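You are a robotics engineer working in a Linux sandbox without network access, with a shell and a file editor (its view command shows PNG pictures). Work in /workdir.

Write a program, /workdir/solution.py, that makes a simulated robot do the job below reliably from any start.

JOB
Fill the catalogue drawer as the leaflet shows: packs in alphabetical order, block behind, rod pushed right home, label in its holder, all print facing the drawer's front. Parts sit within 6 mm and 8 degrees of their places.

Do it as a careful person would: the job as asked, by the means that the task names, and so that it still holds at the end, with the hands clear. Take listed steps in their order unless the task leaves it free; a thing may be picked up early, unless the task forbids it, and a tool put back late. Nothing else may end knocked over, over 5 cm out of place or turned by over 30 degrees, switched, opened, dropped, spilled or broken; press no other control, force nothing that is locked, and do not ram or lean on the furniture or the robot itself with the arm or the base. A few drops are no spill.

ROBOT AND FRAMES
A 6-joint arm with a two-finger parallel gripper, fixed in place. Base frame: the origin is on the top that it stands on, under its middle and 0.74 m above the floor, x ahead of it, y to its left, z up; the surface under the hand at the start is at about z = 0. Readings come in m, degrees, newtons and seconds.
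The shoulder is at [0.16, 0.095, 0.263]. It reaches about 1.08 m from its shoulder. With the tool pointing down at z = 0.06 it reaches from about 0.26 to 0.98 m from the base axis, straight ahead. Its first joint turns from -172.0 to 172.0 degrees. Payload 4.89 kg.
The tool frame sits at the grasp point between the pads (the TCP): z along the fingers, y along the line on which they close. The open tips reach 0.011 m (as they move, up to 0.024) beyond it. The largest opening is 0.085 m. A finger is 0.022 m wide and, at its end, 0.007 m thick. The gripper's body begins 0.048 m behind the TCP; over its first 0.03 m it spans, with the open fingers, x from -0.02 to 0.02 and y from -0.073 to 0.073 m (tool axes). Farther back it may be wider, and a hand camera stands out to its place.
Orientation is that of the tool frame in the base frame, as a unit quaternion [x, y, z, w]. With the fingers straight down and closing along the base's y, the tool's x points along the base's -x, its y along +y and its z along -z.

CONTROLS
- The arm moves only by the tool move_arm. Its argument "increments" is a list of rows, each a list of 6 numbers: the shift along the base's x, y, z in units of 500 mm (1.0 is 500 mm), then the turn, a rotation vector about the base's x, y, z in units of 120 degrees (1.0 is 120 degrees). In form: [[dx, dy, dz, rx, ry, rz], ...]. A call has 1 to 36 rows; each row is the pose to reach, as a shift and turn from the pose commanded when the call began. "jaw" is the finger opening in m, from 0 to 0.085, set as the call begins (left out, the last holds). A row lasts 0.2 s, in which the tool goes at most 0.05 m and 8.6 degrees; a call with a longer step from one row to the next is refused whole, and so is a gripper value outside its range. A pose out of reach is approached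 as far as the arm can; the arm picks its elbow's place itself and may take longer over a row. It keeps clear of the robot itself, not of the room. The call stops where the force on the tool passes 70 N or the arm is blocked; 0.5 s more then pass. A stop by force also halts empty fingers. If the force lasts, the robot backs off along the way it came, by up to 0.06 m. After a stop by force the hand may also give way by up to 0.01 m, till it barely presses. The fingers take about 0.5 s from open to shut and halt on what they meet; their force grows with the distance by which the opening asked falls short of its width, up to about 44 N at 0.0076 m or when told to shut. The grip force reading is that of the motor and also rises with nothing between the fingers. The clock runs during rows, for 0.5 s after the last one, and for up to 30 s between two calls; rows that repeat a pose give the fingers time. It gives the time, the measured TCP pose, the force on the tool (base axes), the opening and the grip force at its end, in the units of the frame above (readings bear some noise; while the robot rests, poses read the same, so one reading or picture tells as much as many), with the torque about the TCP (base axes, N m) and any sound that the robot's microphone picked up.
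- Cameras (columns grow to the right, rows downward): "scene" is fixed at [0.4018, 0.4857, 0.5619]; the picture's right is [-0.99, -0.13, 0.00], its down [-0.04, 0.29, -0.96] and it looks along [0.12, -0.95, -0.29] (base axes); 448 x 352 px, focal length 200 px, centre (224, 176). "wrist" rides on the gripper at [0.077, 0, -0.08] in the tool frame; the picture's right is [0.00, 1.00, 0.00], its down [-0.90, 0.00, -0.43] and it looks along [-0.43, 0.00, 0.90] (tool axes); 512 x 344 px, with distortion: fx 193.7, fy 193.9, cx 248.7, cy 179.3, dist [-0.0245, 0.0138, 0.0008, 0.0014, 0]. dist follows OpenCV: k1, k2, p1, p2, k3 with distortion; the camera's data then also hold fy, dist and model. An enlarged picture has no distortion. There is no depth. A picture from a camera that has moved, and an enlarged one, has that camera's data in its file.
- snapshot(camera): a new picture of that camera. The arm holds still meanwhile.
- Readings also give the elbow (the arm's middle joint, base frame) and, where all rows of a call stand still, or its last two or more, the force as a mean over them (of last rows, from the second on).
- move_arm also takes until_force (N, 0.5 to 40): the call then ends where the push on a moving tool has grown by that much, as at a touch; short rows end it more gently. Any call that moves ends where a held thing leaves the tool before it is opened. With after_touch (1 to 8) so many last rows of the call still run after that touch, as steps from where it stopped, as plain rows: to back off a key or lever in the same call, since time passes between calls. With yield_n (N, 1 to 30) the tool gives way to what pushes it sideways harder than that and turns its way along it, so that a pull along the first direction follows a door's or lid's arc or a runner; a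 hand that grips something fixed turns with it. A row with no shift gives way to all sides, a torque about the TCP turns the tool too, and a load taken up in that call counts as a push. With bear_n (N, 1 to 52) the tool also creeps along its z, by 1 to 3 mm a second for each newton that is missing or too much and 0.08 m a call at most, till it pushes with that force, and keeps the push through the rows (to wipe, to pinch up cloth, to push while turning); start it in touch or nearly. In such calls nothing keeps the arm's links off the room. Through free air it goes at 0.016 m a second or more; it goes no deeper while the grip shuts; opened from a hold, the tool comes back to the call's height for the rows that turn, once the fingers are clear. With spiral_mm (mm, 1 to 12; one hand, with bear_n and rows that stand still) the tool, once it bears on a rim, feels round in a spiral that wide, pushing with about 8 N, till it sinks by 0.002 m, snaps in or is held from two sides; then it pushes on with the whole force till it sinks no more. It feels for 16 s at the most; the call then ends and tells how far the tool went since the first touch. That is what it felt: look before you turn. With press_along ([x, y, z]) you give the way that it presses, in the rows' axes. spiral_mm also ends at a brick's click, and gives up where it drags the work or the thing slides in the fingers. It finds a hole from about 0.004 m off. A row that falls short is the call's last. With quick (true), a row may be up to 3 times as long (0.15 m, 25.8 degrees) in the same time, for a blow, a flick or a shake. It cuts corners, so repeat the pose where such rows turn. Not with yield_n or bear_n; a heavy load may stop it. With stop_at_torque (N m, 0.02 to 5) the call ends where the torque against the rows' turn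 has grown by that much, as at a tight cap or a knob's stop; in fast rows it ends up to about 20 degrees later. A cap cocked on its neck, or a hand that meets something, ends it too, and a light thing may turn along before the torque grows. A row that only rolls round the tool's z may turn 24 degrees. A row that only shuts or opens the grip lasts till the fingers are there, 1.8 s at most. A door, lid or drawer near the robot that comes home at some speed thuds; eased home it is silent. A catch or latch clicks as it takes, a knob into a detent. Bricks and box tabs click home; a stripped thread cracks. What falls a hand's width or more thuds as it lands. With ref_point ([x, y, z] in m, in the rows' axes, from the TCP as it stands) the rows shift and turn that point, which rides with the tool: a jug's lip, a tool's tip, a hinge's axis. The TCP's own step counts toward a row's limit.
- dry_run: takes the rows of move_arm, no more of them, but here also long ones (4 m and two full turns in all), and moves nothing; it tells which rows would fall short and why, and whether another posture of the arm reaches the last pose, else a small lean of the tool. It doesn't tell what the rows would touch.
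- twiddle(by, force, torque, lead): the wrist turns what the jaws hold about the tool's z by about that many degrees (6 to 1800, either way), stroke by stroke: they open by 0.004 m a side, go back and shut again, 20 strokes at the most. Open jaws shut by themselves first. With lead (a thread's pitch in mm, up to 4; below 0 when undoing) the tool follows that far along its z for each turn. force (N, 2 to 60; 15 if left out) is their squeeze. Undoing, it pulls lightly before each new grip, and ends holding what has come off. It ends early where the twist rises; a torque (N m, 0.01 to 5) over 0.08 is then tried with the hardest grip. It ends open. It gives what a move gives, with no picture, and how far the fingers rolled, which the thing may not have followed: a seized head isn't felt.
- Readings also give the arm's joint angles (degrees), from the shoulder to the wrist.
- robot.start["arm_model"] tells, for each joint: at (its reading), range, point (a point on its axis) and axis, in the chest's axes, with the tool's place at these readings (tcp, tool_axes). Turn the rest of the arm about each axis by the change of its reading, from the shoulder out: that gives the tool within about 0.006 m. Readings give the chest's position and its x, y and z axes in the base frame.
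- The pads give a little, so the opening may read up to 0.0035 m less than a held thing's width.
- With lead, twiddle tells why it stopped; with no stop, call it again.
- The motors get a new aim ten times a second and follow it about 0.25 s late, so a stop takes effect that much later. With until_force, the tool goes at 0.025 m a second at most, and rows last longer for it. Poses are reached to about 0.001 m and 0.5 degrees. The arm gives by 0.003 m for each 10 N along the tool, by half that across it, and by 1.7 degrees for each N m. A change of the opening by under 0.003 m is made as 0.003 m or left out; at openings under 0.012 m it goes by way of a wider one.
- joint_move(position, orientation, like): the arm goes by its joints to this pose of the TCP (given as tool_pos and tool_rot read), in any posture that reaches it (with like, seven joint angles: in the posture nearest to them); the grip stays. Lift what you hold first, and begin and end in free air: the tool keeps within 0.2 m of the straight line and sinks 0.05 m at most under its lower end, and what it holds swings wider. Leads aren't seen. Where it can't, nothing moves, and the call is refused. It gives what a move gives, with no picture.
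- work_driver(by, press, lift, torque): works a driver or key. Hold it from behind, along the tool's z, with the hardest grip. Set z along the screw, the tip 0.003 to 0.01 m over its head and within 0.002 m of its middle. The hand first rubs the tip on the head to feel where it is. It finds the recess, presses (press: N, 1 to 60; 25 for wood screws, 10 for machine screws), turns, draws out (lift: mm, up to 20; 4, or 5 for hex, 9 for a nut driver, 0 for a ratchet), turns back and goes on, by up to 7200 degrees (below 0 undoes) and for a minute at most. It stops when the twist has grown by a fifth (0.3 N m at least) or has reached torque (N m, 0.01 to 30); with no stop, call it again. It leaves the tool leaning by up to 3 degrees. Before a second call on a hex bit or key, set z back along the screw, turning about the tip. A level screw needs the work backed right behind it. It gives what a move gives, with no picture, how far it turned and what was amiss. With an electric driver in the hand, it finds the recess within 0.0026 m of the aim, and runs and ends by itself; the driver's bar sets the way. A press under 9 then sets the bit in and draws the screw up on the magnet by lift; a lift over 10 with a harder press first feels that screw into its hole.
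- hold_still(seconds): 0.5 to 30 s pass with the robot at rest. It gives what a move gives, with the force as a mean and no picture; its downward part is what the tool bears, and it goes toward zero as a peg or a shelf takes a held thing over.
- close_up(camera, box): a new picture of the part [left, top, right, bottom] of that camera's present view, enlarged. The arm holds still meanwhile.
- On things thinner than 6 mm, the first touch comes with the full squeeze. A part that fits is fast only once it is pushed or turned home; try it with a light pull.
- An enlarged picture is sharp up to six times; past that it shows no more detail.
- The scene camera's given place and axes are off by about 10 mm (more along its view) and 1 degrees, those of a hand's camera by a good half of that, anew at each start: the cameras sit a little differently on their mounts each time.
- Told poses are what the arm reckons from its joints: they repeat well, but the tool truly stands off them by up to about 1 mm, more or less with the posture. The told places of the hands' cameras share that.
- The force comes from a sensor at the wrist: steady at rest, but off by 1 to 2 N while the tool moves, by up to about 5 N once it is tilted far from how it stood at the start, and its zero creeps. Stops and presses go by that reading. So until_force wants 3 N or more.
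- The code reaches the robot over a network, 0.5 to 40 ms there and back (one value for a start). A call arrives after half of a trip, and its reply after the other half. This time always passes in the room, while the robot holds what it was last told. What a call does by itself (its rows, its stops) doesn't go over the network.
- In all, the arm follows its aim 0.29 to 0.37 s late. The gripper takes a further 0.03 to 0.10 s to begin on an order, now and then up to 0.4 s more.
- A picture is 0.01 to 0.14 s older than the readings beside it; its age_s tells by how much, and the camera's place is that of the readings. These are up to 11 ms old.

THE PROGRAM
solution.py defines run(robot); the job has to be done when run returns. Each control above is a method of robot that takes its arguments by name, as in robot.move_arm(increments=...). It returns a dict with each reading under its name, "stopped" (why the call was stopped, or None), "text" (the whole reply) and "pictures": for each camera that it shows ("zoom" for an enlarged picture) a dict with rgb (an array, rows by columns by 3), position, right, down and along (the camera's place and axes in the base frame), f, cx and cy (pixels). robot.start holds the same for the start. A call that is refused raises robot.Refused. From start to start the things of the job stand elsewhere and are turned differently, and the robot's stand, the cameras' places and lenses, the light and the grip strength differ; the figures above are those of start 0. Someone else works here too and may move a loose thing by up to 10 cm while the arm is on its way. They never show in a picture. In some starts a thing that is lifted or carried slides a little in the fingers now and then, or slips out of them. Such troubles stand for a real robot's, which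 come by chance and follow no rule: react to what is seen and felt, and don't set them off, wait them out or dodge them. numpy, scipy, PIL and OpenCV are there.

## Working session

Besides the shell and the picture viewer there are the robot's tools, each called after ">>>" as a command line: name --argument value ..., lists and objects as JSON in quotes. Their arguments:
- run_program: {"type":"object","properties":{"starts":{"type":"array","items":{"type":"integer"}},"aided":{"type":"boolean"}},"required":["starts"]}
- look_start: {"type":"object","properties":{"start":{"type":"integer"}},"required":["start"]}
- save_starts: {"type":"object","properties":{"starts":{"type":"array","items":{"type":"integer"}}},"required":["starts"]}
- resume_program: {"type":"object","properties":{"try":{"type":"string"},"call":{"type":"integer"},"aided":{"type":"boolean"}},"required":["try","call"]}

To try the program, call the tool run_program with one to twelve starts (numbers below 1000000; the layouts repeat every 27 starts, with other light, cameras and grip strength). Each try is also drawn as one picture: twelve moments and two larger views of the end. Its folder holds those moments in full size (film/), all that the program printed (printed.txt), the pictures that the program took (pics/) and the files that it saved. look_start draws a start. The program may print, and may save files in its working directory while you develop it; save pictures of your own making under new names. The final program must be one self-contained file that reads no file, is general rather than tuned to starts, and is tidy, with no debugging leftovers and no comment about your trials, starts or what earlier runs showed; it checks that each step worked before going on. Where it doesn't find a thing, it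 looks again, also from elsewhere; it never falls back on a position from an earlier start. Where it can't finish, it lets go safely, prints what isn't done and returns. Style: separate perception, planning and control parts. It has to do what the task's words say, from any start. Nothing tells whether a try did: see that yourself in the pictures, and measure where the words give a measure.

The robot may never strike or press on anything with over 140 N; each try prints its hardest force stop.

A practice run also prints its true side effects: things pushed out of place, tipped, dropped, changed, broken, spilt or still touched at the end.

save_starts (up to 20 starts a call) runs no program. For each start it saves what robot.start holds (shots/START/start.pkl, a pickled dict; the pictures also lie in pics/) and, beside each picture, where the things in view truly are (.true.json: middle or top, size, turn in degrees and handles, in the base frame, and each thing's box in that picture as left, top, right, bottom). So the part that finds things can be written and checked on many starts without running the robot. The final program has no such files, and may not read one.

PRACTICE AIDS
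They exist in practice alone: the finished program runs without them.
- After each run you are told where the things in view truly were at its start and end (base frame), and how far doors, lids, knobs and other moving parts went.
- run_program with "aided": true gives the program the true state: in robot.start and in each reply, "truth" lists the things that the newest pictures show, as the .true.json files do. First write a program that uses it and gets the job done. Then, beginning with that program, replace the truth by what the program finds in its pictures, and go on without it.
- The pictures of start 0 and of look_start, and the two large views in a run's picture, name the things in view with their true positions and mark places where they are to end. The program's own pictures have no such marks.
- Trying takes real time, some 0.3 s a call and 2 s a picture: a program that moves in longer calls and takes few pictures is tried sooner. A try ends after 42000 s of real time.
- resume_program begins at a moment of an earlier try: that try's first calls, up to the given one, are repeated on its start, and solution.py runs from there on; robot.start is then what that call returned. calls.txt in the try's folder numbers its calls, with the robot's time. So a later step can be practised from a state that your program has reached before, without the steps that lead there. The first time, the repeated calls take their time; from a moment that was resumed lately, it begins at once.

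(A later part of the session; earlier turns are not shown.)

```bash
cd /workdir && cat src/e_control.py
```

```text
# ============================================================================
# Control
# ============================================================================

def paced(poses, speed):
    """Rows that run through the poses, in runs short enough for one call that start and end gently."""
    lengths = np.array([apart(*pair) for pair in zip(poses, poses[1:])]) / (0.2 * speed, 7.5)
    clock = np.r_[0, np.cumsum(lengths.max(1) + 1e-9)]
    runs = int(max(clock[-1] / 32, lengths[:, 1].sum() / 21)) + 1
    count = int(np.ceil(clock[-1] / runs)) + 2
    paces = np.minimum(np.minimum(np.arange(1, count + 1), np.arange(count, 0, -1)), 3)
    for run_ in range(runs):
        places = np.interp((run_ + np.cumsum(paces) / paces.sum()) * clock[-1] / runs, clock, range(len(poses)))
        yield [blend(poses[int(place)], poses[min(int(place) + 1, len(poses) - 1)], place % 1) for place in places]


class Arm:
    """Sends the robot its moves, and keeps the pose last commanded and the last readings."""

    def __init__(self, robot, planner):
        self.robot, self.planner = robot, planner
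        self.held = self.in_hand = self.grip = None
        self.read(robot.start)
        self.aim = self.pose

    def read(self, reply):
        self.pose = frame(Rotation.from_quat(reply["tool_rot"]).as_matrix(), reply["tool_pos"])
        self.gap, self.force = reply["finger_gap"], np.array(reply["force"])
        if self.held:
            self.held.pose = self.pose @ self.in_hand

    def send(self, rows, **options):
        """One call of the robot. Returns why it was stopped, or None."""
        back = self.aim[:3, :3].T
        increments = [[*((row[:3, 3] - self.aim[:3, 3]) / 0.5).tolist(),
                       *(Rotation.from_matrix(row[:3, :3] @ back).as_rotvec(degrees=True) / 120).tolist()] for row in rows]
        try:
            reply = self.robot.move_arm(increments=increments, **options)
        except self.robot.Refused as refusal:
            raise Setback(f"a move was refused ({refusal})") from refusal
        self.read(reply)
        if "bear_n" in options or reply["stopped"] and "measured" in reply["stopped"]:
            self.aim = self.pose
        elif reply["stopped"]:
            passed = [blend(first, second, share) for first, second in zip([self.aim, *rows], rows)
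                      for share in np.linspace(0, 1, 12)]
            self.aim = min(passed, key=lambda pose: apart(pose, self.pose)[0])
        else:
            self.aim = rows[-1]
        distance, angle = apart(self.aim, self.pose)
        if distance > 3 * MM or angle > 3:
            log('SHORT', round(distance, 4), round(angle, 1), self.planner.kinematics.joints(self.aim, False), reply['joint angles'], reply['text'][:300].replace(chr(10), '|'))  #DEV
            if np.linalg.norm(self.force) < 6:
                self.aim = self.pose
            return reply["stopped"] or "the arm fell short"
        return reply["stopped"]

    def follow(self, legs, speed, **options):
        """Runs through each leg, a list of poses, without a halt. Returns why it was stopped, or None."""
        calls, last = [[]], self.aim
        for leg in legs:
            for rows in paced([last, *leg], speed):
                if calls[-1] and (len(calls[-1]) + len(rows) > 36 or apart(calls[-1][0], rows[-1])[1] > 60):
                    calls.append([])
                calls[-1] += rows
            last = leg[-1]
        for rows in calls:
            stopped = self.send(rows, **options)
            if self.held and self.gap < 0.45 * self.grip.width:
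                lost, self.held = self.held, None
                lost.lose()
                raise Setback(f"the {lost.name} slipped out of the fingers", lost)
            if stopped:
                return stopped
        return None

    def move(self, poses, speed=0.22, **options):
        """Along straight lines from pose to pose."""
        stopped = self.follow([[pose] for pose in poses], speed, **options)
        if stopped:
            raise Setback(stopped)

    def feel(self, poses, force=5, speed=0.025):
        """Moves slowly. Returns whether something was touched on the way."""
        return bool(self.follow([[pose] for pose in poses], speed, until_force=force))

    def rub(self, axes, reaches):
        """Bears down lightly and slides about in a figure of eight, this far along these two axes."""
        rows = [frame(position=axes @ (np.sin([2 * angle, angle]) * reaches)) @ self.aim
                for angle in np.linspace(0, 2 * np.pi, 21)[1:]]
        self.send(rows, bear_n=4, press_along=[0, 0, -1])

    def set_jaw(self, opening):
        self.send([self.aim] * 3, jaw=float(np.clip(opening, 0, OPEN)))

    def room(self):
        return self.planner.room(self.gap, self.held, self.in_hand)

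    def rise(self):
        """Up to cruising height."""
        room = self.room()
        lack = CRUISE - room.lowest(self.aim)
        if lack > 0.004:
            margin = min(room.clearance(self.aim), 0) - 2 * MM
            self.move(room.way_out(self.aim, margin) or [shift(z=lack) @ self.aim], 0.1)

    def spread(self):
        """Opens empty fingers fully, clear of the table, so that they leave the view free."""
        if not self.held and self.gap < OPEN - 0.005:
            self.rise()
            self.set_jaw(OPEN)

    def go(self, *poses):
        """To the first of these poses at cruising height to which there is a free way."""
        self.rise()
        route = next(filter(None, (self.room().route(self.aim, pose) for pose in poses)), None)
        if route is None:
            raise Setback("the arm finds no free way")
        stopped = self.follow([route], 0.22)
        if stopped:
            raise Setback(stopped)
        if len(route) > 6:
            self.aim = blend(self.aim, self.pose, 0.25)

    def settle(self, pose, point, backing):
        """Brings a point of the tool frame closely to its place, coming from the backing side each time."""
        aim = pose
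        for _ in range(5):
            self.move([frame(position=backing) @ aim, aim], 0.02)
            miss = apply(pose, point) - apply(self.pose, point)
            miss -= unit(backing) * (miss @ unit(backing))
            if np.linalg.norm(miss) < 0.3 * MM:
                break
            aim = frame(position=0.9 * miss) @ aim


class Scout:
    """Points the hand camera at things and keeps their poses in the world up to date."""

    def __init__(self, robot, world, planner, arm):
        self.robot, self.world, self.planner, self.arm = robot, world, planner, arm
        self.lens = Lens(robot.start["pictures"]["wrist"], arm.pose)
        self.wide, self.fingers = [], None

    def shoot(self, points=None):
        """The camera's whole view, or a close-up that holds these points."""
        if points is None:
            picture = self.robot.snapshot(camera="wrist")["pictures"]["wrist"]
        else:
            box = self.lens.window(self.arm.pose, points)
            picture = self.robot.close_up(camera="wrist", box=box)["pictures"]["zoom"]
        shot = Shot(picture, self.lens, self.arm.pose, self.arm.gap)
        self.lens.mounts.append(inverse(shot.tool) @ shot.told)
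        return shot

    def look(self, thing, target, **wishes):
        """Brings the camera to a place from which it sees this point of the thing."""
        self.arm.spread()
        target = np.maximum(target, (-np.inf, -np.inf, 0.025))
        screens = [solid for solid in self.world.solids(self.arm.held, *self.world.with_(thing))
                   if not hidden(target[None], target + MM * UP, [solid])[0]]
        views = self.planner.views(self.arm.room(), self.arm.aim, self.lens.mount, target, screens, **wishes)
        self.arm.go(*itertools.islice(views, 8))

    def face(self, thing, pose, focus=None, **wishes):
        """A close-up of the thing, thought to have this pose, from a place chosen for it."""
        if thing.shape.is_sheet:
            wishes = {"wanted": UP - 0.55 * pose[:3, 1] * (1, 1, 0), "distance": 0.25}
        self.look(thing, apply(pose, thing.shape.middle if focus is None else focus), **wishes)
        return self.shoot(apply(pose, thing.shape.corners))

    def surround(self, thing, place):
        """Close-ups from three sides of a place where the thing may lie."""
        shots = []
        for heading in (60, 180, 300):
            self.look(thing, place, wanted=(turn("z", heading) @ turn("y", 28))[:3, 2])
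            shots.append(self.shoot(place + max(thing.shape.radius + 0.02, 0.07) * np.vstack([np.eye(3), -np.eye(3)])))
        return shots

    def sweep(self, offset=0):
        """Wide pictures of the whole table."""
        headings = np.arange(-78, 79 - offset, 26) + offset
        self.wide = []
        for heading in headings[::-1] if self.arm.pose[1, 3] > 0 else headings:
            self.arm.go(self.planner.lookout(heading))
            self.wide.append(self.shoot())

    def survey(self):
        """Finds the larger things, and roughly the camera's place on the hand."""
        world = self.world
        self.sweep()
        self.lens.learn_table(self.wide)
        self.fingers = self.shoot(apply(self.arm.pose, [(0, y, z) for y in (-0.062, 0.062) for z in (-0.02, 0.012)]))
        calibrate_on_fingers(self.fingers)
        for thing in (world.drawer, world.leaflet, *world.packs, world.block):
            thing.pose = next(iter(find(self.wide, thing, world, thing.stances)), None)
            if world.drawer.pose is None:
                raise Setback("the drawer is not to be found")
        self.locate(world.drawer)

    def calibrate(self):
        """Finds the camera's true place on the hand from four views of the drawer."""
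        drawer = self.world.drawer
        heading = bearing(-self.arm.pose[:3, 0])
        shots = [self.face(drawer, drawer.pose, heading=heading + spin, distance=distance)
                 for spin, distance in ((0, 0.21), (100, 0.4), (180, 0.21), (280, 0.4))]
        pose = calibrate_on_thing(self.fingers, shots, drawer.shape, drawer.pose, self.world.solids(drawer))
        if pose is None:
            raise Setback("the drawer did not stay in its place while it was looked at", drawer)
        drawer.pose = pose

    def find_small_things(self):
        world = self.world
        for thing in (world.rest, world.rod, world.stand, world.label):
            self.seek(thing, thing.stances)
        world.mark_table()

    def adopt(self, thing, shots, poses, enough, tolerance=0):
        """Takes the best of these poses for the thing's own, if the shots bear it out."""
        shape, solids = self.world.figure(thing)
        fits = [(likeness(shots, shape, pose @ half, solids, tolerance), pose @ half) for pose in poses
                for half in (np.eye(4), *thing.lookalikes) if self.world.is_plausible(thing, pose @ half)]
        score, pose = max(fits, key=lambda fit: fit[0], default=(0, None))
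        DEV['fits'] = fits  #DEV
        if score > enough:
            self.world.put(thing, pose)
        return score > enough

    def accept(self, thing, shot, found, enough):
        """The same for what a search of one shot has found."""
        shape, solids = self.world.figure(thing)
        poses = [refine([shot], shape, pose, pivot, [0.003, 0.003, 0.0008 * shape.radius, 0.0005, 0.0005, 0.03], solids)
                 for _, pose, pivot in found[:3]]
        return self.adopt(thing, [shot], poses, enough)

    def track(self, thing, shot=None):
        """Looks from here whether the thing is still about where it was; if so, updates its pose."""
        shot = shot or self.shoot(apply(thing.pose, thing.shape.corners))
        shape, solids = self.world.figure(thing)
        seed = (thing.pose, level_pivot(shape, thing.pose))
        return self.accept(thing, shot, search([shot], shape, [seed], on_table(0.014, 8), solids), thing.enough - 0.1)

    def confirm(self, thing, shot=None):
        if not self.track(thing, shot):
            raise Setback(f"the {thing.name} is not where it was", thing)

    def seek(self, thing, stances):
        """Looks closely at each place where the wide pictures may show the thing."""
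        world = self.world
        shape, solids = world.figure(thing)
        likely = find(self.wide, thing, world, stances)[:4]
        if thing.holder and thing.holder.pose is not None:
            likely[:0] = [thing.holder.pose @ turn("z", heading) @ thing.stances[0] for heading in (0, 180)]
        for pose in likely:
            with contextlib.suppress(Setback):
                shot, place = self.face(thing, pose), apply(pose, thing.shape.middle)
                found = search_round([shot], shape, place, stances, solids)
                if self.accept(thing, shot, found, thing.enough) and self.verify(thing):
                    return True
        return False

    def verify(self, thing):
        """One view does not tell whether a loose thing lies level; more views do."""
        return not thing.slants or thing.is_in_holder or self.study(thing, thing.middle)

    def study(self, thing, place):
        """Sees from three sides whether the thing rests as it was thought to, or else lies askew near this place."""
        shots, (shape, solids), thought = self.surround(thing, place), self.world.figure(thing), thing.pose
        enough = thing.enough + 0.1
        if thought is not None and self.adopt(thing, shots, fit_freely(shots, shape, [thought], solids), enough, MM):
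            low, high = (np.sort(apply(pose, shape.points)[:, 2]) for pose in (thought, thing.pose))
            if (high - low).max() < 2.5 * MM and apart(thought, thing.pose)[1] < 90:
                thing.pose = thought
            return True
        thing.pose = None
        place = colour_centre(shots, thing, self.world, place)
        log('askew at', place * 1000)  #DEV
        return self.adopt(thing, shots, search_askew(shots, shape, place, thing.slants, solids), enough, MM)

    def hunt(self, thing):
        """Looks for a thing that is gone: nearby, then all over the table. Returns whether it was found."""
        world = self.world
        unlike = [other for other in world.things if other is not world.leaflet and thing.marks[0] not in other.marks]
        if thing.lost_at is not None:
            self.look(thing, thing.lost_at, distance=0.35)
        self.wide = [self.shoot()]
        for offset in (None, 13, 0):
            if offset is not None:
                self.sweep(offset)
            if self.seek(thing, thing.stances + thing.fallen):
                return True
            for place in colour_peaks(self.wide, thing, world, 0.05, world.solids(*unlike), 2 * bool(thing.slants)):
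                with contextlib.suppress(Setback):
                    if self.study(thing, place):
                        return True
        return False

    def locate(self, thing):
        """Finds the thing anew, and those that have moved with it or that it has struck."""
        if thing.pose is not None:
            thing.lost_at = thing.middle * (1, 1, 0)
            if self.track(thing, self.face(thing, thing.pose)) and self.verify(thing):
                return
        if thing is not self.world.drawer:
            thing.pose = None
        gone = [thing]
        for other in self.world.loose_near(thing.lost_at) if thing.lost_at is not None else ():
            if not self.track(other, self.face(other, other.pose)):
                other.lose()
                gone.insert(0 if other is thing.holder else len(gone), other)
        if thing not in [other for other in gone if self.hunt(other)]:
            raise Setback(f"the {thing.name} is not to be found", thing)

    def check_hand(self):
        """Measures how the held thing sits between the pads. Returns whether it was recognised there."""
        arm, thing = self.arm, self.arm.held
        points = apply(arm.in_hand, thing.shape.points)
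        parts, slide, least = [points[:, 0] > -0.02], (0.012, 0.009, 0.25, 0.15), 0
        if thing is self.world.rod:
            parts = [side * thing.shape.points[:, 0] > 0.075 for side in (1, -1)]
            slide, least = (0.012, 0.001, 0.15, 0), 3 * MM
        shots = [self.shoot(apply(arm.pose, points[part])) for part in parts]
        score, in_hand = fit_in_hand(shots, thing.shape, arm.in_hand, slide)
        DEV['hand'] = score, shots, in_hand  #DEV
        if score > 0.25 and np.abs(apply(in_hand, thing.shape.points) - points).max() > least:
            arm.in_hand, thing.pose = in_hand, arm.pose @ in_hand
        return score > 0.25

    def check_print(self):
        """Sets the label's pose so that its printed side is where it is seen, or else underneath."""
        label = self.world.label
        for side in (label.pose, label.pose @ turn("z", 180)):
            shot = self.face(label, side)
            self.track(label, shot)
            poses = [label.pose @ half for half in (np.eye(4), *half_turns(LABEL_HEIGHT))]
            for pose in poses:
                if stripe_shows(shot, pose):
                    label.pose = pose
                    return
        label.pose = max(poses, key=lambda pose: pose[2, 1])
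        if label.pose[2, 1] < 0.2:
            raise Setback("the label's print is not to be seen", label)

    def view_drawer(self, focus, wanted=UP):
        """Looks at this point of the drawer from the wanted side, both in the drawer's frame."""
        drawer = self.world.drawer
        self.confirm(drawer, self.face(drawer, drawer.pose, focus, wanted=drawer.pose[:3, :3] @ wanted))

    def measure(self, thing, place, spans, pivot=np.eye(4)):
        """From here: how the thing stands against its place in the drawer, or None if it is not near there."""
        expected, solids = self.world.drawer.pose @ place, self.world.solids(thing)
        shot = self.shoot(apply(expected, thing.shape.corners))
        pose = search([shot], thing.shape, [(expected, pivot)], spans, solids, steps=8)[0][1]
        pose = refine([shot], thing.shape, pose, pivot, np.array(spans) / 3 + 1e-4, solids)
        log('measure', thing.name, round(likeness([shot], thing.shape, pose, solids), 2), tw(inverse(expected) @ pose), rel(thing.name)); draw(shot, [(thing.shape, pose)], 'in', solids)  #DEV
        if likeness([shot], thing.shape, pose, solids) < 0.2:
            return None
        thing.pose = pose
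        return inverse(expected) @ pose
```

```bash
cd /workdir && cat src/f_job.py; for f in dev/build.sh dev/db.sh dev/rb.sh dev/o.sh dev/l.sh dev/ed.py dev/lib.py; do echo "--- $f"; cat $f; done
```

```text
# ============================================================================
# The job
# ============================================================================

IN_SLOT = (0.004, 0.018, 0, 0, 0, 0.06)  # how far from its slot a part is looked for, as a twist


class Hands:
    """Picks things up, carries them and puts them down."""

    def __init__(self, world, planner, arm, scout):
        self.world, self.planner, self.arm, self.scout = world, planner, arm, scout

    def grasp(self, thing, grip, way):
        """Comes down this way and shuts the fingers on the thing."""
        arm, tool = self.arm, thing.pose @ grip.approach
        self.planner.failed_grasps.append(tool)
        arm.move(way[:1], jaw=grip.opening)
        if arm.feel([*way, tool]) and not (grip.thin and apart(arm.pose, tool)[0] < 3 * MM):
            raise Setback(f"the fingers met something on the way to the {thing.name}", thing)
        if grip.thin:
            arm.set_jaw(grip.width + 8 * MM)
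            if arm.feel([shift(z=-6 * MM) @ arm.aim], 3, 0.004):
                arm.move([arm.aim @ shift(z=tip_reach(arm.gap) - tip_reach(grip.width))], 0.01)
        arm.set_jaw(0)
        log('gripped', thing.name, arm.gap, arm.force, tw(inverse(tool) @ arm.pose))  #DEV
        if not max(0.45 * grip.width, grip.width - 4 * MM) < arm.gap < grip.width + 4 * MM:
            arm.set_jaw(grip.opening)
            raise Setback(f"the fingers missed the {thing.name}", thing)
        self.planner.failed_grasps.pop()

    def take(self, thing, grips, serves):
        """Picks the thing up. Returns False if none of the grips that serve can be taken."""
        arm, planner = self.arm, self.planner
        for _ in range(4):
            grip = planner.choose_grip(arm.aim, thing, thing.pose, grips, serves)
            if grip is None:
                return False
            planned = thing.pose
            arm.spread()
            arm.go(planner.pick(thing, planned, grip)[0][-1])
            self.scout.confirm(thing)
            ways = planner.pick(thing, thing.pose, grip)
            if ways and apart(planned, thing.pose)[1] < 20:
                self.grasp(thing, grip, ways[0][::-1])
                arm.held, arm.grip, arm.in_hand = thing, grip, grip.in_hand(arm.pose, thing.pose)
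                arm.move(ways[1], 0.08)
                return True
        raise Setback(f"the {thing.name} cannot be reached", thing)

    def let_go(self, opening):
        self.arm.held = None
        self.arm.set_jaw(opening)

    def set_down(self, spot):
        arm, thing = self.arm, self.arm.held
        empty, loaded = self.planner.pick(thing, spot, arm.grip)
        arm.go(loaded[-1])
        if thing is not self.world.label:
            self.scout.check_hand()
        arm.feel([*loaded[::-1], spot @ inverse(arm.in_hand)])
        self.let_go(arm.grip.opening)
        thing.pose = spot
        arm.move(empty, 0.08)

    def put_aside(self):
        """Sets what is held down on the nearest free spot."""
        arm, thing = self.arm, self.arm.held
        stances = [shift(z=drop) @ stance for stance in sum(stages(self.world, thing), ()) for drop in (0, 6 * MM)]
        for spot in self.planner.spots(thing, list(filter(arm.grip.suits, stances))[:1], 0.04):
            if self.planner.pick(thing, spot, arm.grip):
                self.set_down(spot)
                thing.lose()
                return
        raise Setback(f"there is no room for the {thing.name}")

    def drag(self, thing):
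        """Draws a thing that no grip can reach into the open, with the shut fingertips on its top."""
        arm, plan = self.arm, self.planner.drag(thing)
        if plan is None:
            raise Setback(f"the {thing.name} cannot be reached", thing)
        way, offset = plan
        arm.go(way[0])
        arm.set_jaw(0)
        arm.feel(way[1:], 4, 0.012)
        log('DRAG', offset * 1000, arm.force)  #DEV
        arm.send([frame(position=offset * share) @ arm.aim for share in np.linspace(0, 1, 20)], bear_n=6)
        arm.move([shift(z=0.03) @ arm.aim], 0.05)

    def fetch(self, thing, grips, course):
        """Gets the thing into the hand so that it can follow its course, if need be by way of other spots."""
        serves = functools.cache(lambda grip: self.planner.delivers(thing, grip, course))
        for _ in range(5):
            if thing is self.world.label:
                self.scout.check_print()
            if self.take(thing, [grip for grip in grips if grip.suits(thing.pose)], serves):
                return
            detour = self.planner.detour(thing, list(filter(serves, plainest(grips, 12))))
            if detour is None:
                self.drag(thing)
            elif self.take(thing, detour[0], bool):
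                self.set_down(detour[1])
            self.scout.locate(thing)
        raise Setback(f"the {thing.name} cannot be picked up where it lies", thing)

    def take_hold(self, thing, grips):
        """Grips a part that sits in the drawer, without lifting it. Returns the grip."""
        arm = self.arm
        for grip in sorted(grips, key=lambda grip: grip.cost + self.planner.travel(arm.aim, thing.pose @ grip.hold)):
            way = self.planner.room(grip.opening, ignore=[thing]).way_out(thing.pose @ grip.approach, -MM)
            if way:
                arm.go(way[-1])
                self.grasp(thing, grip, way[::-1])
                return grip
        raise Setback(f"the {thing.name} cannot be reached", self.world.drawer)

    def push(self, thing, courses, force):
        """Pushes a part in the drawer to its stop with the shut fingers."""
        arm, poses = self.arm, self.planner.push(thing, courses)
        if poses is None:
            raise Setback(f"the {thing.name} cannot be reached", self.world.drawer)
        arm.go(poses[0])
        arm.set_jaw(0)
        if arm.feel(poses[:-1]):
            raise Setback(f"the fingers met something on the way to the {thing.name}", self.world.drawer)
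        arm.feel(poses[-1:], force, 0.008)
        log('pushed', arm.force @ self.world.drawer.pose[:3, :3], tw(inverse(poses[-1]) @ arm.pose))  #DEV
        arm.move(poses[-2::-1], 0.08)

    def feed(self, length, unloaded):
        """Moves the held rod on into the drawer, giving way to what presses it sideways."""
        arm, axes = self.arm, self.world.drawer.pose[:3, :3]
        start, offset = arm.aim, np.zeros(3)
        for offset[1] in np.linspace(0, length, 2 + int(length / 0.014))[1:]:
            stuck = arm.feel([frame(position=axes @ offset) @ start], 7, 0.012)
            load = (arm.force - unloaded) @ axes
            log('feed', load, offset * 1000)  #DEV
            offset += 0.3 * MM * (load - load.clip(-0.8, 0.8))
            if stuck:
                break

    def slide_drawer(self, spot):
        arm, drawer = self.arm, self.world.drawer
        plan = self.planner.slide(spot)
        if plan is None:
            raise Setback("there is no free way to slide the drawer", drawer)
        grip, poses = plan
        arm.spread()
        arm.go(shift(z=0.09) @ drawer.pose @ grip.approach)
        self.scout.confirm(drawer)
        self.grasp(drawer, grip, [shift(z=0.03) @ drawer.pose @ grip.approach])
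        stopped = arm.follow([[pose @ grip.hold for pose in poses[1:]]], 0.025)
        self.world.put(drawer, upright(arm.pose @ inverse(grip.hold)))
        self.let_go(grip.opening)
        arm.move([shift(z=0.09) @ arm.aim], 0.08)
        self.scout.confirm(drawer)
        if stopped:
            raise Setback(stopped, drawer)


class Job:
    """The leaflet's steps. Each checks its result and can be begun again after a setback."""

    def __init__(self, robot):
        self.robot, self.world = robot, World()
        self.planner = Planner(self.world, Kinematics(robot.start))
        self.arm = Arm(robot, self.planner)
        self.scout = Scout(robot, self.world, self.planner, self.arm)
        self.hands = Hands(self.world, self.planner, self.arm, self.scout)
        self.drawer_home = None

    def make_room(self, is_handy):
        """Slides the drawer to where the arm can work on it."""
        if not is_handy():
            if self.drawer_home is None:
                self.drawer_home = self.world.drawer.pose
            self.hands.slide_drawer(self.planner.handy_spot(is_handy))

    def aimed(self, course):
        """The tool poses at which the held thing follows this course."""
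        return [self.world.drawer.pose @ step @ inverse(self.arm.in_hand) for step in course]

    def check_hand(self):
        thing = self.arm.held
        if not self.scout.check_hand():
            self.hands.put_aside()
            raise Setback(f"the {thing.name} sat badly in the fingers", thing)

    def bring(self, thing, grips, course):
        """Holds the thing at the start of its course, and sees that the drawer is there."""
        if self.arm.held is not thing:
            self.make_room(lambda: self.planner.can_deliver(thing, grips, course))
            self.hands.fetch(thing, grips, course)
        self.arm.go(self.aimed(course)[0])
        self.scout.confirm(self.world.drawer)

    def is_in_slot(self, thing, rank):
        """Near enough for the next part to nudge it home. The block may face either way."""
        distance, angle = apart(thing.pose, self.world.drawer.pose @ slot(rank))
        return distance < (11 if rank else 19) * MM and (angle < 6 or thing is self.world.block and angle > 174)

    def stand_in_drawer(self, rank):
        """Files the pack of this rank, or after the packs the block."""
        arm, world = self.arm, self.world
        thing = [*world.packs, world.block][rank]
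        grips, course = (block_grips(), block_course()) if thing is world.block else (pack_grips(), pack_course(rank))
        if arm.held or not self.is_in_slot(thing, rank):
            self.bring(thing, grips, course)
            self.check_hand()
            poses = self.aimed(course)
            if arm.feel(poses) and apart(arm.pose, poses[-1])[0] > 4 * MM:
                arm.move(poses[:1], 0.05)
                raise Setback(f"the {thing.name} met something on its way in")
            self.hands.let_go(arm.grip.width + 4 * MM)
            thing.pose = world.drawer.pose @ slot(rank)
            arm.move([arm.aim @ shift(z=-0.035)], 0.03)
        self.scout.view_drawer(apply(slot(rank), thing.shape.middle))
        if self.scout.measure(thing, slot(rank), IN_SLOT) is None or not self.is_in_slot(thing, rank):
            raise Setback(f"the {thing.name} does not stand in its place", thing)
        world.filed.append(thing)

    def start_rod(self):
        """Puts the rod's point through the hole in the front."""
        arm, rod, drawer = self.arm, self.world.rod, self.world.drawer
        course = rod_course()
        if not arm.held:
            self.make_room(self.planner.can_thread)
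        self.bring(rod, rod_grips(), course)
        arm.move(self.aimed(course)[1:2])
        if arm.feel(self.aimed(course)[2:3]):
            raise Setback("the rod met something before the drawer")
        self.check_hand()
        before, axes = self.aimed(course)[3], drawer.pose[:3, :3]
        for across, up in trials((0, -3, 3), (0, -3, 3, -6, 6), 2.5):
            aside = shift(y=across) @ about(shift(z=0.018), turn("y", np.degrees(up / ROD_HALF)))
            arm.settle(before @ aside, apply(arm.in_hand, (ROD_HALF, 0, 0)), -4 * MM * axes[:, 1])
            outside, unloaded = arm.aim, arm.force
            log('settled', tw(inverse(drawer.pose @ course[3]) @ rod.pose))  #DEV
            if self.rod_enters(unloaded):
                self.hands.feed(ROD_STARTED - self.world.rod_depth, unloaded)
                self.hands.let_go(0.014)
                self.world.filed.append(rod)
                arm.move([frame(position=axes @ (0, -0.01, 0.03)) @ arm.aim], 0.03)
                return
            arm.move([outside], 0.02)
        arm.move(self.aimed(course)[2:3], 0.05)
        self.hands.put_aside()
        raise Setback("the rod does not find the hole", drawer, rod)

    def rod_enters(self, unloaded):
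        """Pushes the rod at the front. It is in the hole if it goes on lightly, or holds against a light pull."""
        arm, world, forward = self.arm, self.world, self.world.drawer.pose[:3, 1]
        arm.feel([frame(position=0.012 * forward) @ arm.aim], 3, 0.006)
        log('touch', world.rod_depth * 1000, (arm.force - unloaded) @ world.drawer.pose[:3, :3])  #DEV
        if world.rod_depth < 3.5 * MM:
            return False
        self.hands.feed(0.016 - world.rod_depth, unloaded)
        push = (unloaded - arm.force) @ forward
        arm.move([frame(position=-0.004 * forward) @ arm.aim], 0.01)
        log('pull', (arm.force - unloaded) @ world.drawer.pose[:3, :3])  #DEV
        return push < 2.5 or (arm.force - unloaded) @ forward > 1.2

    def see_rod(self):
        """How far the rod is seen to be in. While most of it is out, it hangs a little."""
        depth = self.world.rod_depth
        self.scout.view_drawer((0, (depth - ROD_HOME) / 2, HOLE_HEIGHT), (0.45 * (depth > 0.13), -0.15, 1))
        hole = shift(x=ROD_HALF - depth + INNER_FRONT / 2)
        place = rod_at(depth, DROOP * (depth < 0.12))
        if self.scout.measure(self.world.rod, place, [0.025, 0.001, 0, 0, 0, 0.05], hole) is None:
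            raise Setback("the rod is not to be seen in its hole", self.world.drawer)
        return self.world.rod_depth

    def thread_rod(self):
        """Holds the rod level by its knob and feeds it through the packs into the block."""
        arm, rod, drawer = self.arm, self.world.rod, self.world.drawer
        depth = self.see_rod()
        if depth > ROD_THREADED - 8 * MM:
            return
        grip = self.hands.take_hold(rod, [grip for grip in knob_grips() if self.planner.delivers(rod, grip, knob_course()[1:])])
        unloaded = arm.force
        arm.move([drawer.pose @ rod_at(depth) @ grip.hold], 0.01)
        self.hands.feed(ROD_THREADED + 2 * MM - depth, unloaded)
        rod.pose = arm.pose @ inverse(grip.hold)
        self.hands.let_go(grip.width + 8 * MM)
        arm.move([frame(position=-0.015 * drawer.pose[:3, 1]) @ arm.aim], 0.03)
        if self.see_rod() < ROD_THREADED - 8 * MM:
            raise Setback("the rod is stuck on its way through the packs")

    def push_rod(self):
        world = self.world
        self.hands.push(world.rod, push_courses(), 8)
        world.rod.pose = world.drawer.pose @ rod_at(ROD_HOME)
        if self.see_rod() < ROD_HOME - 1.5 * MM:
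            raise Setback("the rod is not right home")

    def close_up_packs(self):
        """The rod takes the packs along; moving the block forward brings them back to their places."""
        arm, world, drawer = self.arm, self.world, self.world.drawer
        for slack in np.array([1.5, 2.5, 3.5, 4.5]) * MM:
            self.scout.view_drawer(drawer.shape.middle)
            first, last = (self.scout.measure(world.packs[rank], slot(rank), IN_SLOT) for rank in (0, 4))
            if first is None or last is None:
                raise Setback("the packs are not to be seen in the drawer", drawer)
            if first[1, 3] < 4 * MM:
                return
            world.block.pose = drawer.pose @ slot(4) @ shift(y=last[1, 3] + PACK_THICKNESS)
            grip = self.hands.take_hold(world.block, follower_grips())
            arm.feel([frame(position=-(first[1, 3] + slack) * drawer.pose[:3, 1]) @ arm.aim], 9, 0.004)
            log('closed', arm.force @ drawer.pose[:3, :3], arm.gap)  #DEV
            self.hands.let_go(grip.opening)
            self.scout.view_drawer(drawer.shape.middle)
            self.push_rod()
        raise Setback("the packs stand too far back")

    def insert_label(self):
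        arm, label, drawer = self.arm, self.world.label, self.world.drawer
        course = label_course()
        self.bring(label, label_grips() if abs(label.pose[2, 2]) > 0.97 else lying_label_grips(), course)
        over, inside = self.aimed(course)[1:]
        axes = drawer.pose[:3, :2]
        for across, back in trials((0, -2.5, 2.5, -5, 5, -7.5, 7.5), (-1, -2.5), 0.7):
            aside = frame(position=axes @ (across, back))
            arm.move([aside @ over], 0.03)
            arm.feel([aside @ inside], 3, 0.006)
            for reach in np.array([2, 2.8, 1, 0]) * MM:
                log('inserted', tw(inverse(drawer.pose @ course[2]) @ label.pose), arm.force @ drawer.pose[:3, :3])  #DEV
                if arm.pose[2, 3] < inside[2, 3] + 13 * MM:
                    arm.feel([shift(z=inside[2, 3] - arm.aim[2, 3]) @ arm.aim], 5, 0.006)
                if arm.pose[2, 3] < inside[2, 3] + 8 * MM:
                    self.hands.let_go(arm.grip.width + 8 * MM)
                    self.world.filed.append(label)
                    arm.move([shift(z=0.02) @ arm.aim], 0.03)
                    return
                arm.rub(axes, (reach, reach))
            arm.move([shift(z=over[2, 3] - arm.aim[2, 3]) @ arm.aim], 0.02)
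        raise Setback("the label does not go into its holder", drawer)

    def seat_label(self):
        """Presses the label down if it has not slid down by itself."""
        label = self.world.label
        for _ in range(3):
            self.scout.view_drawer(apply(LABEL_PLACE, label.shape.middle), (0, -0.6, 1))
            offset = self.scout.measure(label, shift(z=0.009) @ LABEL_PLACE, [0.002, 0, 0.012, 0, 0.05, 0])
            if offset is None:
                raise Setback("the label is not to be seen in its holder", self.world.drawer)
            if offset[2, 3] + 0.009 < 2.5 * MM:
                return
            self.hands.push(label, press_courses(), 8)
        raise Setback("the label does not go down in its holder")

    def restore_drawer(self):
        """Slides the drawer back to where it stood."""
        drawer = self.world.drawer
        if self.drawer_home is not None:
            middle = frame(position=drawer.shape.middle)
            distance, angle = apart(drawer.pose @ middle, self.drawer_home @ middle)
            if distance > 0.03 or angle > 20:
                self.hands.slide_drawer(self.drawer_home)

    def inspect(self):
        """Looks the filled drawer over, and sets right what has shifted."""
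        self.close_up_packs()
        if self.see_rod() < ROD_HOME - 1.5 * MM:
            self.push_rod()
        self.seat_label()

    def withdraw(self):
        """Puts down what is still held and takes the hand clear."""
        if self.arm.held:
            self.hands.put_aside()
        self.arm.rise()

    def persist(self, step, *needed):
        """Carries a step out; after a setback, finds what is in doubt and tries again."""
        in_doubt = []
        for attempts_left in range(15, -1, -1):
            try:
                while in_doubt := in_doubt or [thing for thing in needed if thing.pose is None]:
                    if in_doubt[0] not in self.world.filed and in_doubt[0] is not self.arm.held:
                        self.scout.locate(in_doubt[0])
                    del in_doubt[0]
                return step()
            except Setback as setback:
                in_doubt += [thing for thing in setback.in_doubt if thing not in in_doubt]
                if not attempts_left:
                    raise

    def steps(self):
        """What is to be done, in order: its name, how, and the things that it needs."""
        world = self.world
        return [("finding the things", self.scout.survey),
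                ("calibrating the camera", self.scout.calibrate),
                ("finding the rod and the label", self.scout.find_small_things),
                *[(f"filing the {thing.name}", functools.partial(self.stand_in_drawer, rank), thing)
                  for rank, thing in enumerate([*world.packs, world.block])],
                ("starting the rod", self.start_rod, world.rod),
                ("threading the rod", self.thread_rod),
                ("pushing the rod home", self.push_rod),
                ("closing up the packs", self.close_up_packs),
                ("inserting the label", self.insert_label, world.label),
                ("seating the label", self.seat_label),
                ("putting the drawer back", self.restore_drawer),
                ("the last check", self.inspect)]

    def run(self):
        left = self.steps()
        try:
            while left:
                self.persist(*left[0][1:])
                del left[0]
            print("The drawer is filled.")
        except Setback as setback:
            print(f"Gave up because {setback}. Not done: {', '.join(step[0] for step in left)}.")
        try:
            self.persist(self.withdraw)
        except Setback as setback:
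            print(f"The hand could not be cleared because {setback}.")


def run(robot):
    Job(robot).run()
--- dev/build.sh
#!/bin/bash
# build.sh [extra files]: no argument gives the clean program
cd /workdir
if [ $# = 0 ]; then cat src/[a-z]_*.py | grep -v '#DEV' > solution.py; else cat src/[a-z]_*.py "$@" > solution.py; fi
python -c "import ast;ast.parse(open('solution.py').read())"
--- dev/db.sh
#!/bin/bash
cd /workdir; dev/build.sh dev/hooks.py dev/x_main.py "$@"; sed -i 's/range(15, -1, -1)/range(6, -1, -1)/' solution.py
--- dev/rb.sh
#!/bin/bash
/workdir/dev/build.sh dev/hooks.py dev/x_main.py dev/x_resume.py "$@" /tmp/x.py
--- dev/o.sh
#!/bin/bash
# o.sh NNN: overview of a batch
cd /workdir; for d in runs/$1_*; do r=$(basename $d); echo "== $r"; dev/l.sh $r 0 9999 'SETBACK|CHAOS|Error|askew|DRAG|SHORT' | cut -c1-100 | uniq -f2 -c | sed 's/^ *1 //' | head -${2:-14}; grep END $d/log.txt | sed 's/ y0.0 t0//g; s/  */ /g; s/\[ /[/g'; done
--- dev/l.sh
#!/bin/bash
# l.sh run from-call to-call [pattern]
awk -v a=${2:-0} -v b=${3:-9999} '{n=substr($1,2)+0; if(n>=a&&n<=b)print}' /workdir/runs/$1/log.txt | grep -E "${4:-.}" | sed 's/the force on the tool changed.*got/touch/; s/; the commanded pose[^[]*//; s/  */ /g; s/\[ /[/g; s/stopped in //' | cut -c1-200
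--- dev/ed.py
def sub(f,*pairs):
    f='/workdir/'+f;s=open(f).read()
    for a,b in pairs:
        if isinstance(a,tuple):
            i=s.index(a[0]);j=s.index(a[1],i) if a[1] else len(s);s=s[:i]+b+s[j:]
        else:
            assert s.count(a)==1,(f,a,s.count(a));s=s.replace(a,b)
    open(f,'w').write(s)
--- dev/lib.py
import pickle,glob,re,time,os,json
def source(parts):
    return ''.join(open(f).read() for f in sorted(glob.glob('/workdir/src/[%s]_*.py'%parts)))
src=source(os.environ.get('PARTS','abcd'))
if '#MAT#' in src: src=src.replace('#MAT#','\n'.join(f'"{m}":((0,0,0),(1,1,1)),' for m in 'table red yellow green blue purple cards paper walnut brass front oak brown kraft'.split()))
exec(src)
np.set_printoptions(precision=2,suppress=True,linewidth=200)
NAMES={'drawer':'oak catalogue drawer','block':'follower block','rod':'brass card rod','rod rest':'rod rest','label':'drawer label','label stand':'slotted label stand','leaflet':'catalogue leaflet',**{f'{c} pack':f'{c} card pack' for c in PACK_COLOURS}}
def true_pose(th,TR):
    t=TR.get(NAMES.get(th.name))
    if t is None: return None
    P=shift(*t['centre'][:2])@turn('z',t['yaw'])
    if th.name=='drawer': return P@shift(y=-.0777)
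    if th.name=='leaflet': P=P@shift(y=-.096)
    if th.name=='rod': return P@turn('z',90)@th.stances[t['centre'][2]<.01]
    return P@th.stances[0]
def load(run):
    d=pickle.load(open(run+'/data.pkl','rb'));TR={}
    for x in d:
        for t in x['truth']: TR[t['name']]=t
    lens=Lens(d[1]['pic'],d[1]['tool']);S=[]
    for x in d[1:]:
        s=Shot(x['pic'],lens,x['tool'],x['gap']);s.tag=x['tag'];S.append(s);lens.mounts.append(inverse(s.tool)@s.told)
    lens.learn_table([s for s in S if s.tag=='sweep'])
    return lens,S,TR
def tw(P): x=to_twist(P);return np.r_[x[:3]*1000,np.degrees(x[3:])]
def draw(shot,items,solids=(),k=1):
    im=cv2.resize(np.clip(shot.rgb,0,255).astype('u1'),None,fx=k,fy=k,interpolation=cv2.INTER_CUBIC)
    for shape,pose in items:
        if pose is None: continue
        a=Aspect(shot,shape,pose,solids)
        for u in (shot.project(apply(pose,a.points))+.5)*k-.5: cv2.circle(im,tuple(np.round(u*16).astype(int)),8,(0,255,0),-1,cv2.LINE_AA,4)
    return im
def save(T,cols,name='/workdir/pics/m.png'):
    h=max(t.shape[0] for t in T);w=max(t.shape[1] for t in T)
    T=[np.pad(t,((0,h-t.shape[0]),(0,w-t.shape[1]),(0,0))) for t in T];T+=[T[0]*0]*(-len(T)%cols)
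    cv2.imwrite(name,np.vstack([np.hstack(T[i:i+cols]) for i in range(0,len(T),cols)])[...,::-1])
RUNS=['/workdir/runs/007_start0']+[os.path.dirname(f) for f in sorted(glob.glob('/workdir/runs/009*/data.pkl'))]
def layout(k):
    TR={}
    for f in glob.glob(f'/workdir/shots/{k}/pics/*.true.json'):
        j=json.load(open(f))
        for t in (j if isinstance(j,list) else j['things']): TR[t['name']]=t
    return TR
def shot_of(f,late=None):
    d=pickle.load(open(f,'rb'));lens=Lens(pickle.load(open(sorted(glob.glob(os.path.dirname(f)+'/s*.pkl'))[0],'rb'))['pic'],d['tool'])
    e=pickle.load(open(late or sorted(glob.glob(os.path.dirname(f)+'/s*.pkl'))[-1],'rb'));lens.offset=e['offset'];lens.table_tone=e['tone']
    W=World()
    for t in W.things: t.pose=d['poses'].get(t.name)
    s=Shot(d['pic'],lens,d['tool'],d['gap']);s.d=d
    return s,W
def state(run,n,filed=0):
    s,W=shot_of(f'/workdir/runs/{run}/s{n:03d}.pkl');k=int(run.split('start')[1])%27
    W.filed=[*W.packs,W.block,W.rod,W.label][:filed];W.table=ConvexHull([np.array(t['centre'][:2]) for t in layout(k).values()]+[np.zeros(2)]).equations
    return s,W,Planner(W,Kinematics(pickle.load(open(f'/workdir/shots/{k}/start.pkl','rb'))))
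```

```bash
cd /workdir && cat dev/hooks.py dev/x_main.py dev/x_resume.py dev/x_chaos.py; ls runs | tail -30; cat /tmp/h.py; df -h /workdir | tail -1; nproc
```

```text
# ---- development hooks
import pickle,time,sys
np.set_printoptions(precision=2,suppress=True,linewidth=200)
NAMES={'drawer':'oak catalogue drawer','block':'follower block','rod':'brass card rod','rod rest':'rod rest','label':'drawer label','label stand':'slotted label stand','leaflet':'catalogue leaflet',**{f'{c} pack':f'{c} card pack' for c in PACK_COLOURS}}
DEV=dict(n=0,calls=0,truth={},log=None,clock=0)
def tw(P): x=to_twist(P);return np.r_[x[:3]*1000,np.degrees(x[3:])]
def log(*a):
    if DEV['log'] is None: DEV['log']=open('log.txt','w')
    print(f"[{DEV['calls']} {DEV['clock']:.0f}]",*a,file=DEV['log'],flush=True)
def tr(name):
    t=DEV['truth'].get(NAMES[name]);return '' if t is None else f"T{np.array(t['centre'])*1000} y{t['yaw']} t{t['tilt']}"
def draw(shot,items,tag,solids=()):
    im=cv2.resize(np.clip(shot.rgb,0,255).astype('u1'),None,fx=2,fy=2,interpolation=cv2.INTER_CUBIC)
    for shape,pose in items:
        a=Aspect(shot,shape,pose,solids)
        for u in (shot.project(apply(pose,a.points))+.5)*2-.5: cv2.circle(im,tuple(np.round(u*16).astype(int)),14,(0,255,0),-1,cv2.LINE_AA,4)
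    cv2.imwrite(f"v{DEV['calls']:03d}_{tag.replace(' ','_')}.jpg",im[...,::-1])
class Spy:
    def __init__(s,r):
        s.r=r;s.start=r.start;s.Refused=r.Refused
        for t in r.start.get('truth') or []: DEV['truth'][t['name']]=t
    def __getattr__(s,n):
        def f(**k):
            r=getattr(s.r,n)(**k);DEV['calls']+=1;DEV['clock']=r.get('clock',DEV['clock']);DEV['reply']=r
            for t in r.get('truth') or []: DEV['truth'][t['name']]=t
            if r.get('stopped'): log('STOP',r['stopped'],r.get('force'),r.get('tool_pos'),r.get('finger_gap'))
            for l in r['text'].split('\n'):
                if any(w in l.lower() for w in('sound','heard','thud','click')): log('SOUND',l)
            return r
        return f
def wrap_(cls,name,after=None,before=None):
    old=getattr(cls,name)
    def f(s,*a,**k):
        b=before(s,*a,**k) if before else None
        r=old(s,*a,**k)
        if after: after(s,r,b,*a,**k)
        return r
    setattr(cls,name,f)
def _shot(s,r,b,*a,**k):
    DEV['shot']=r;p=list(DEV['reply']['pictures'].values())[0]
    pickle.dump(dict(pic=p,tool=r.tool,gap=s.arm.gap,offset=s.lens.offset,tone=s.lens.table_tone,poses={t.name:t.pose for t in s.world.things},in_hand=s.arm.in_hand,held=s.arm.held and s.arm.held.name,truth=DEV['reply'].get('truth')),open(f"s{DEV['calls']:03d}.pkl",'wb'))
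wrap_(Scout,'shoot',_shot)
def rel(*names):
    T=DEV['truth'];d=T.get(NAMES['drawer'])
    if not d: return ''
    D=shift(*d['centre'][:2])@turn('z',d['yaw'])@shift(y=-.0777)
    return ' '.join(f"R{np.round(apply(inverse(D),T[NAMES[n]]['centre'])*1000,1)} y{wrap(T[NAMES[n]]['yaw']-d['yaw'])} t{T[NAMES[n]]['tilt']}" for n in names if NAMES[n] in T)
def _acc(s,r,b,thing,shots,poses,*a):
    P=thing.pose if r else poses[0];sh,so=s.world.figure(thing)
    log(('accept' if r else 'REJECT')+'3'*(len(shots)>1),thing.name,np.sort([f[0] for f in DEV['fits']])[::-1][:3],apply(P,thing.shape.middle)*1000,round(bearing(P[:3,0]),1),*([P[2,:3]] if P[2,2]<.999 else []),tr(thing.name))
    for i,shot in enumerate(shots): draw(shot,[(sh,P)],thing.name+('' if r else '_no')+(str(i) if len(shots)>1 else ''),so)
wrap_(Scout,'adopt',_acc)
def _hand(s,r,b,*a):
    sc,shots,H=DEV['hand'];th=s.arm.held
    log('hand',th.name,round(sc,2),tw(s.arm.grip.hold@H),'gap',s.arm.gap,apply(s.arm.pose@H,th.shape.middle)*1000,'nom',apply(s.arm.pose@inverse(s.arm.grip.hold),th.shape.middle)*1000,tr(th.name));[draw(x,[(th.shape,s.arm.pose@H)],'hand'+'2'*i) for i,x in enumerate(shots)]
wrap_(Scout,'check_hand',_hand)
wrap_(Job,'persist',None,lambda s,step,*a:log('STEP',getattr(step,'__name__',None) or step.args,'cpu',round(time.process_time())))
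wrap_(Hands,'slide_drawer',None,lambda s,spot:log('SLIDE',tw(inverse(s.world.drawer.pose@shift(y=.078))@spot@shift(y=.078)),'cpu',round(time.process_time())))
wrap_(Hands,'set_down',None,lambda s,spot:log('SETDOWN',s.arm.held.name,spot[:3,3],spot[2,:3]))
_si=Setback.__init__
def _sb(s,*a): _si(s,*a);log('SETBACK',a[0])
Setback.__init__=_sb
_run=run
def guard(f):
    import traceback
    t0=time.time()
    try: f()
    except Exception as e: log(traceback.format_exc());print('CRASH',repr(e))
    log('END real',round(time.time()-t0),'cpu',round(time.process_time()),rel(*[c+' pack' for c in PACK_COLOURS],'block','rod','label'))
def run(robot): guard(lambda:_run(Spy(robot)))
def resumed(robot,run,pk,filed):
    import glob
    robot=Spy(robot);k=int(run.split('start')[1])
    d=pickle.load(open(f'/workdir/runs/{run}/s{pk:03d}.pkl','rb'))
    first=next(x for x in (pickle.load(open(f,'rb')) for f in sorted(glob.glob(f'/workdir/runs/*_start{k}/s00[23].pkl'))) if x['pic'].get('dist') is not None)
    robot.start={**pickle.load(open(f'/workdir/shots/{k%27}/start.pkl','rb')),**robot.start,'pictures':{'wrist':first['pic']}}
    J=Job(robot);J.scout.lens.mounts=[inverse(first['tool'])@Lens.told_pose(first['pic'])];J.scout.lens.offset=d['offset'];J.scout.lens.table_tone=d['tone'];W=J.world
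    for t in W.things: t.pose=d['poses'][t.name]
    W.filed=[*W.packs,W.block,W.rod,W.label][:filed]
    e=next(x for x in (pickle.load(open(f,'rb')) for f in sorted(glob.glob(f'/workdir/runs/*_start{k}/s03*.pkl'))[::-1]))
    W.table=ConvexHull([apply(e['poses'][t.name],t.shape.middle)[:2] for t in W.things if e['poses'][t.name] is not None]).equations
    return J
def carry_on(J,n,m=99):
    all_=J.steps();J.steps=lambda:all_[n:m];guard(J.run)
# practice only: lets go of carried things on purpose
import random
CHAOS=dict(p=0.8,left={},seen=set(),only=None,span=45)
_send=Arm.send
def _csend(s,rows,**k):
    t=s.held
    if t and 'until_force' not in k and 'jaw' not in k and (not CHAOS['only'] or t.name in CHAOS['only']):
        if t.name not in CHAOS['seen']:
            CHAOS['seen'].add(t.name)
            if random.random()<CHAOS['p']: CHAOS['left'][t.name]=random.randint(7,CHAOS['span'])
        n=CHAOS['left'].get(t.name)
        if n is not None:
            if n<=len(rows):
                del CHAOS['left'][t.name];_send(s,rows[:max(n,1)]);log('CHAOS',t.name,t.middle*1000)
                _send(s,[s.aim]*3,jaw=min(s.gap+.012,.085));_send(s,[s.aim]*3,jaw=0);return 'chaos'
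            CHAOS['left'][t.name]=n-len(rows)
    return _send(s,rows,**k)
Arm.send=_csend
036_start5
036_start6
037_start6
038_start14
039_start14
040_start14
041_start14
042_start100
042_start101
043_start102
043_start104
043_start105
043_start106
043_start107
043_start111
043_start112
043_start115
044_start102
044_start104
044_start106
044_start111
045_start106
045_start108
045_start109
045_start110
045_start113
045_start116
045_start118
045_start120
046_start108
import re,glob,numpy as np
np.set_printoptions(precision=1,suppress=True)
N=0
for f in sorted(glob.glob('/workdir/runs/0[234]*/log.txt')):
    for m in re.finditer(r'\[(\d+) \d+\] hand (.*?) (\S+) \[(.*?)\] gap \S+ \[(.*?)\] nom \[(.*?)\] T\[(.*?)\] y(\S+) t(\d+)',open(f).read()):
        v=[np.array(m[i].split(),float) for i in (4,5,6,7)];N+=1
        if np.abs(v[1]-v[3]).max()>2 or np.abs(v[2]-v[3]).max()>2.5 or np.abs(v[0][3:]).max()>1.3: print(f.split('/')[3],m[1],m[2][:4],m[3],v[0],'est-T',v[1]-v[3],'T-nom',v[3]-v[2],'t',m[9])
print(N)
/dev/vda        252G  3.8G   78G   5% /
2
```

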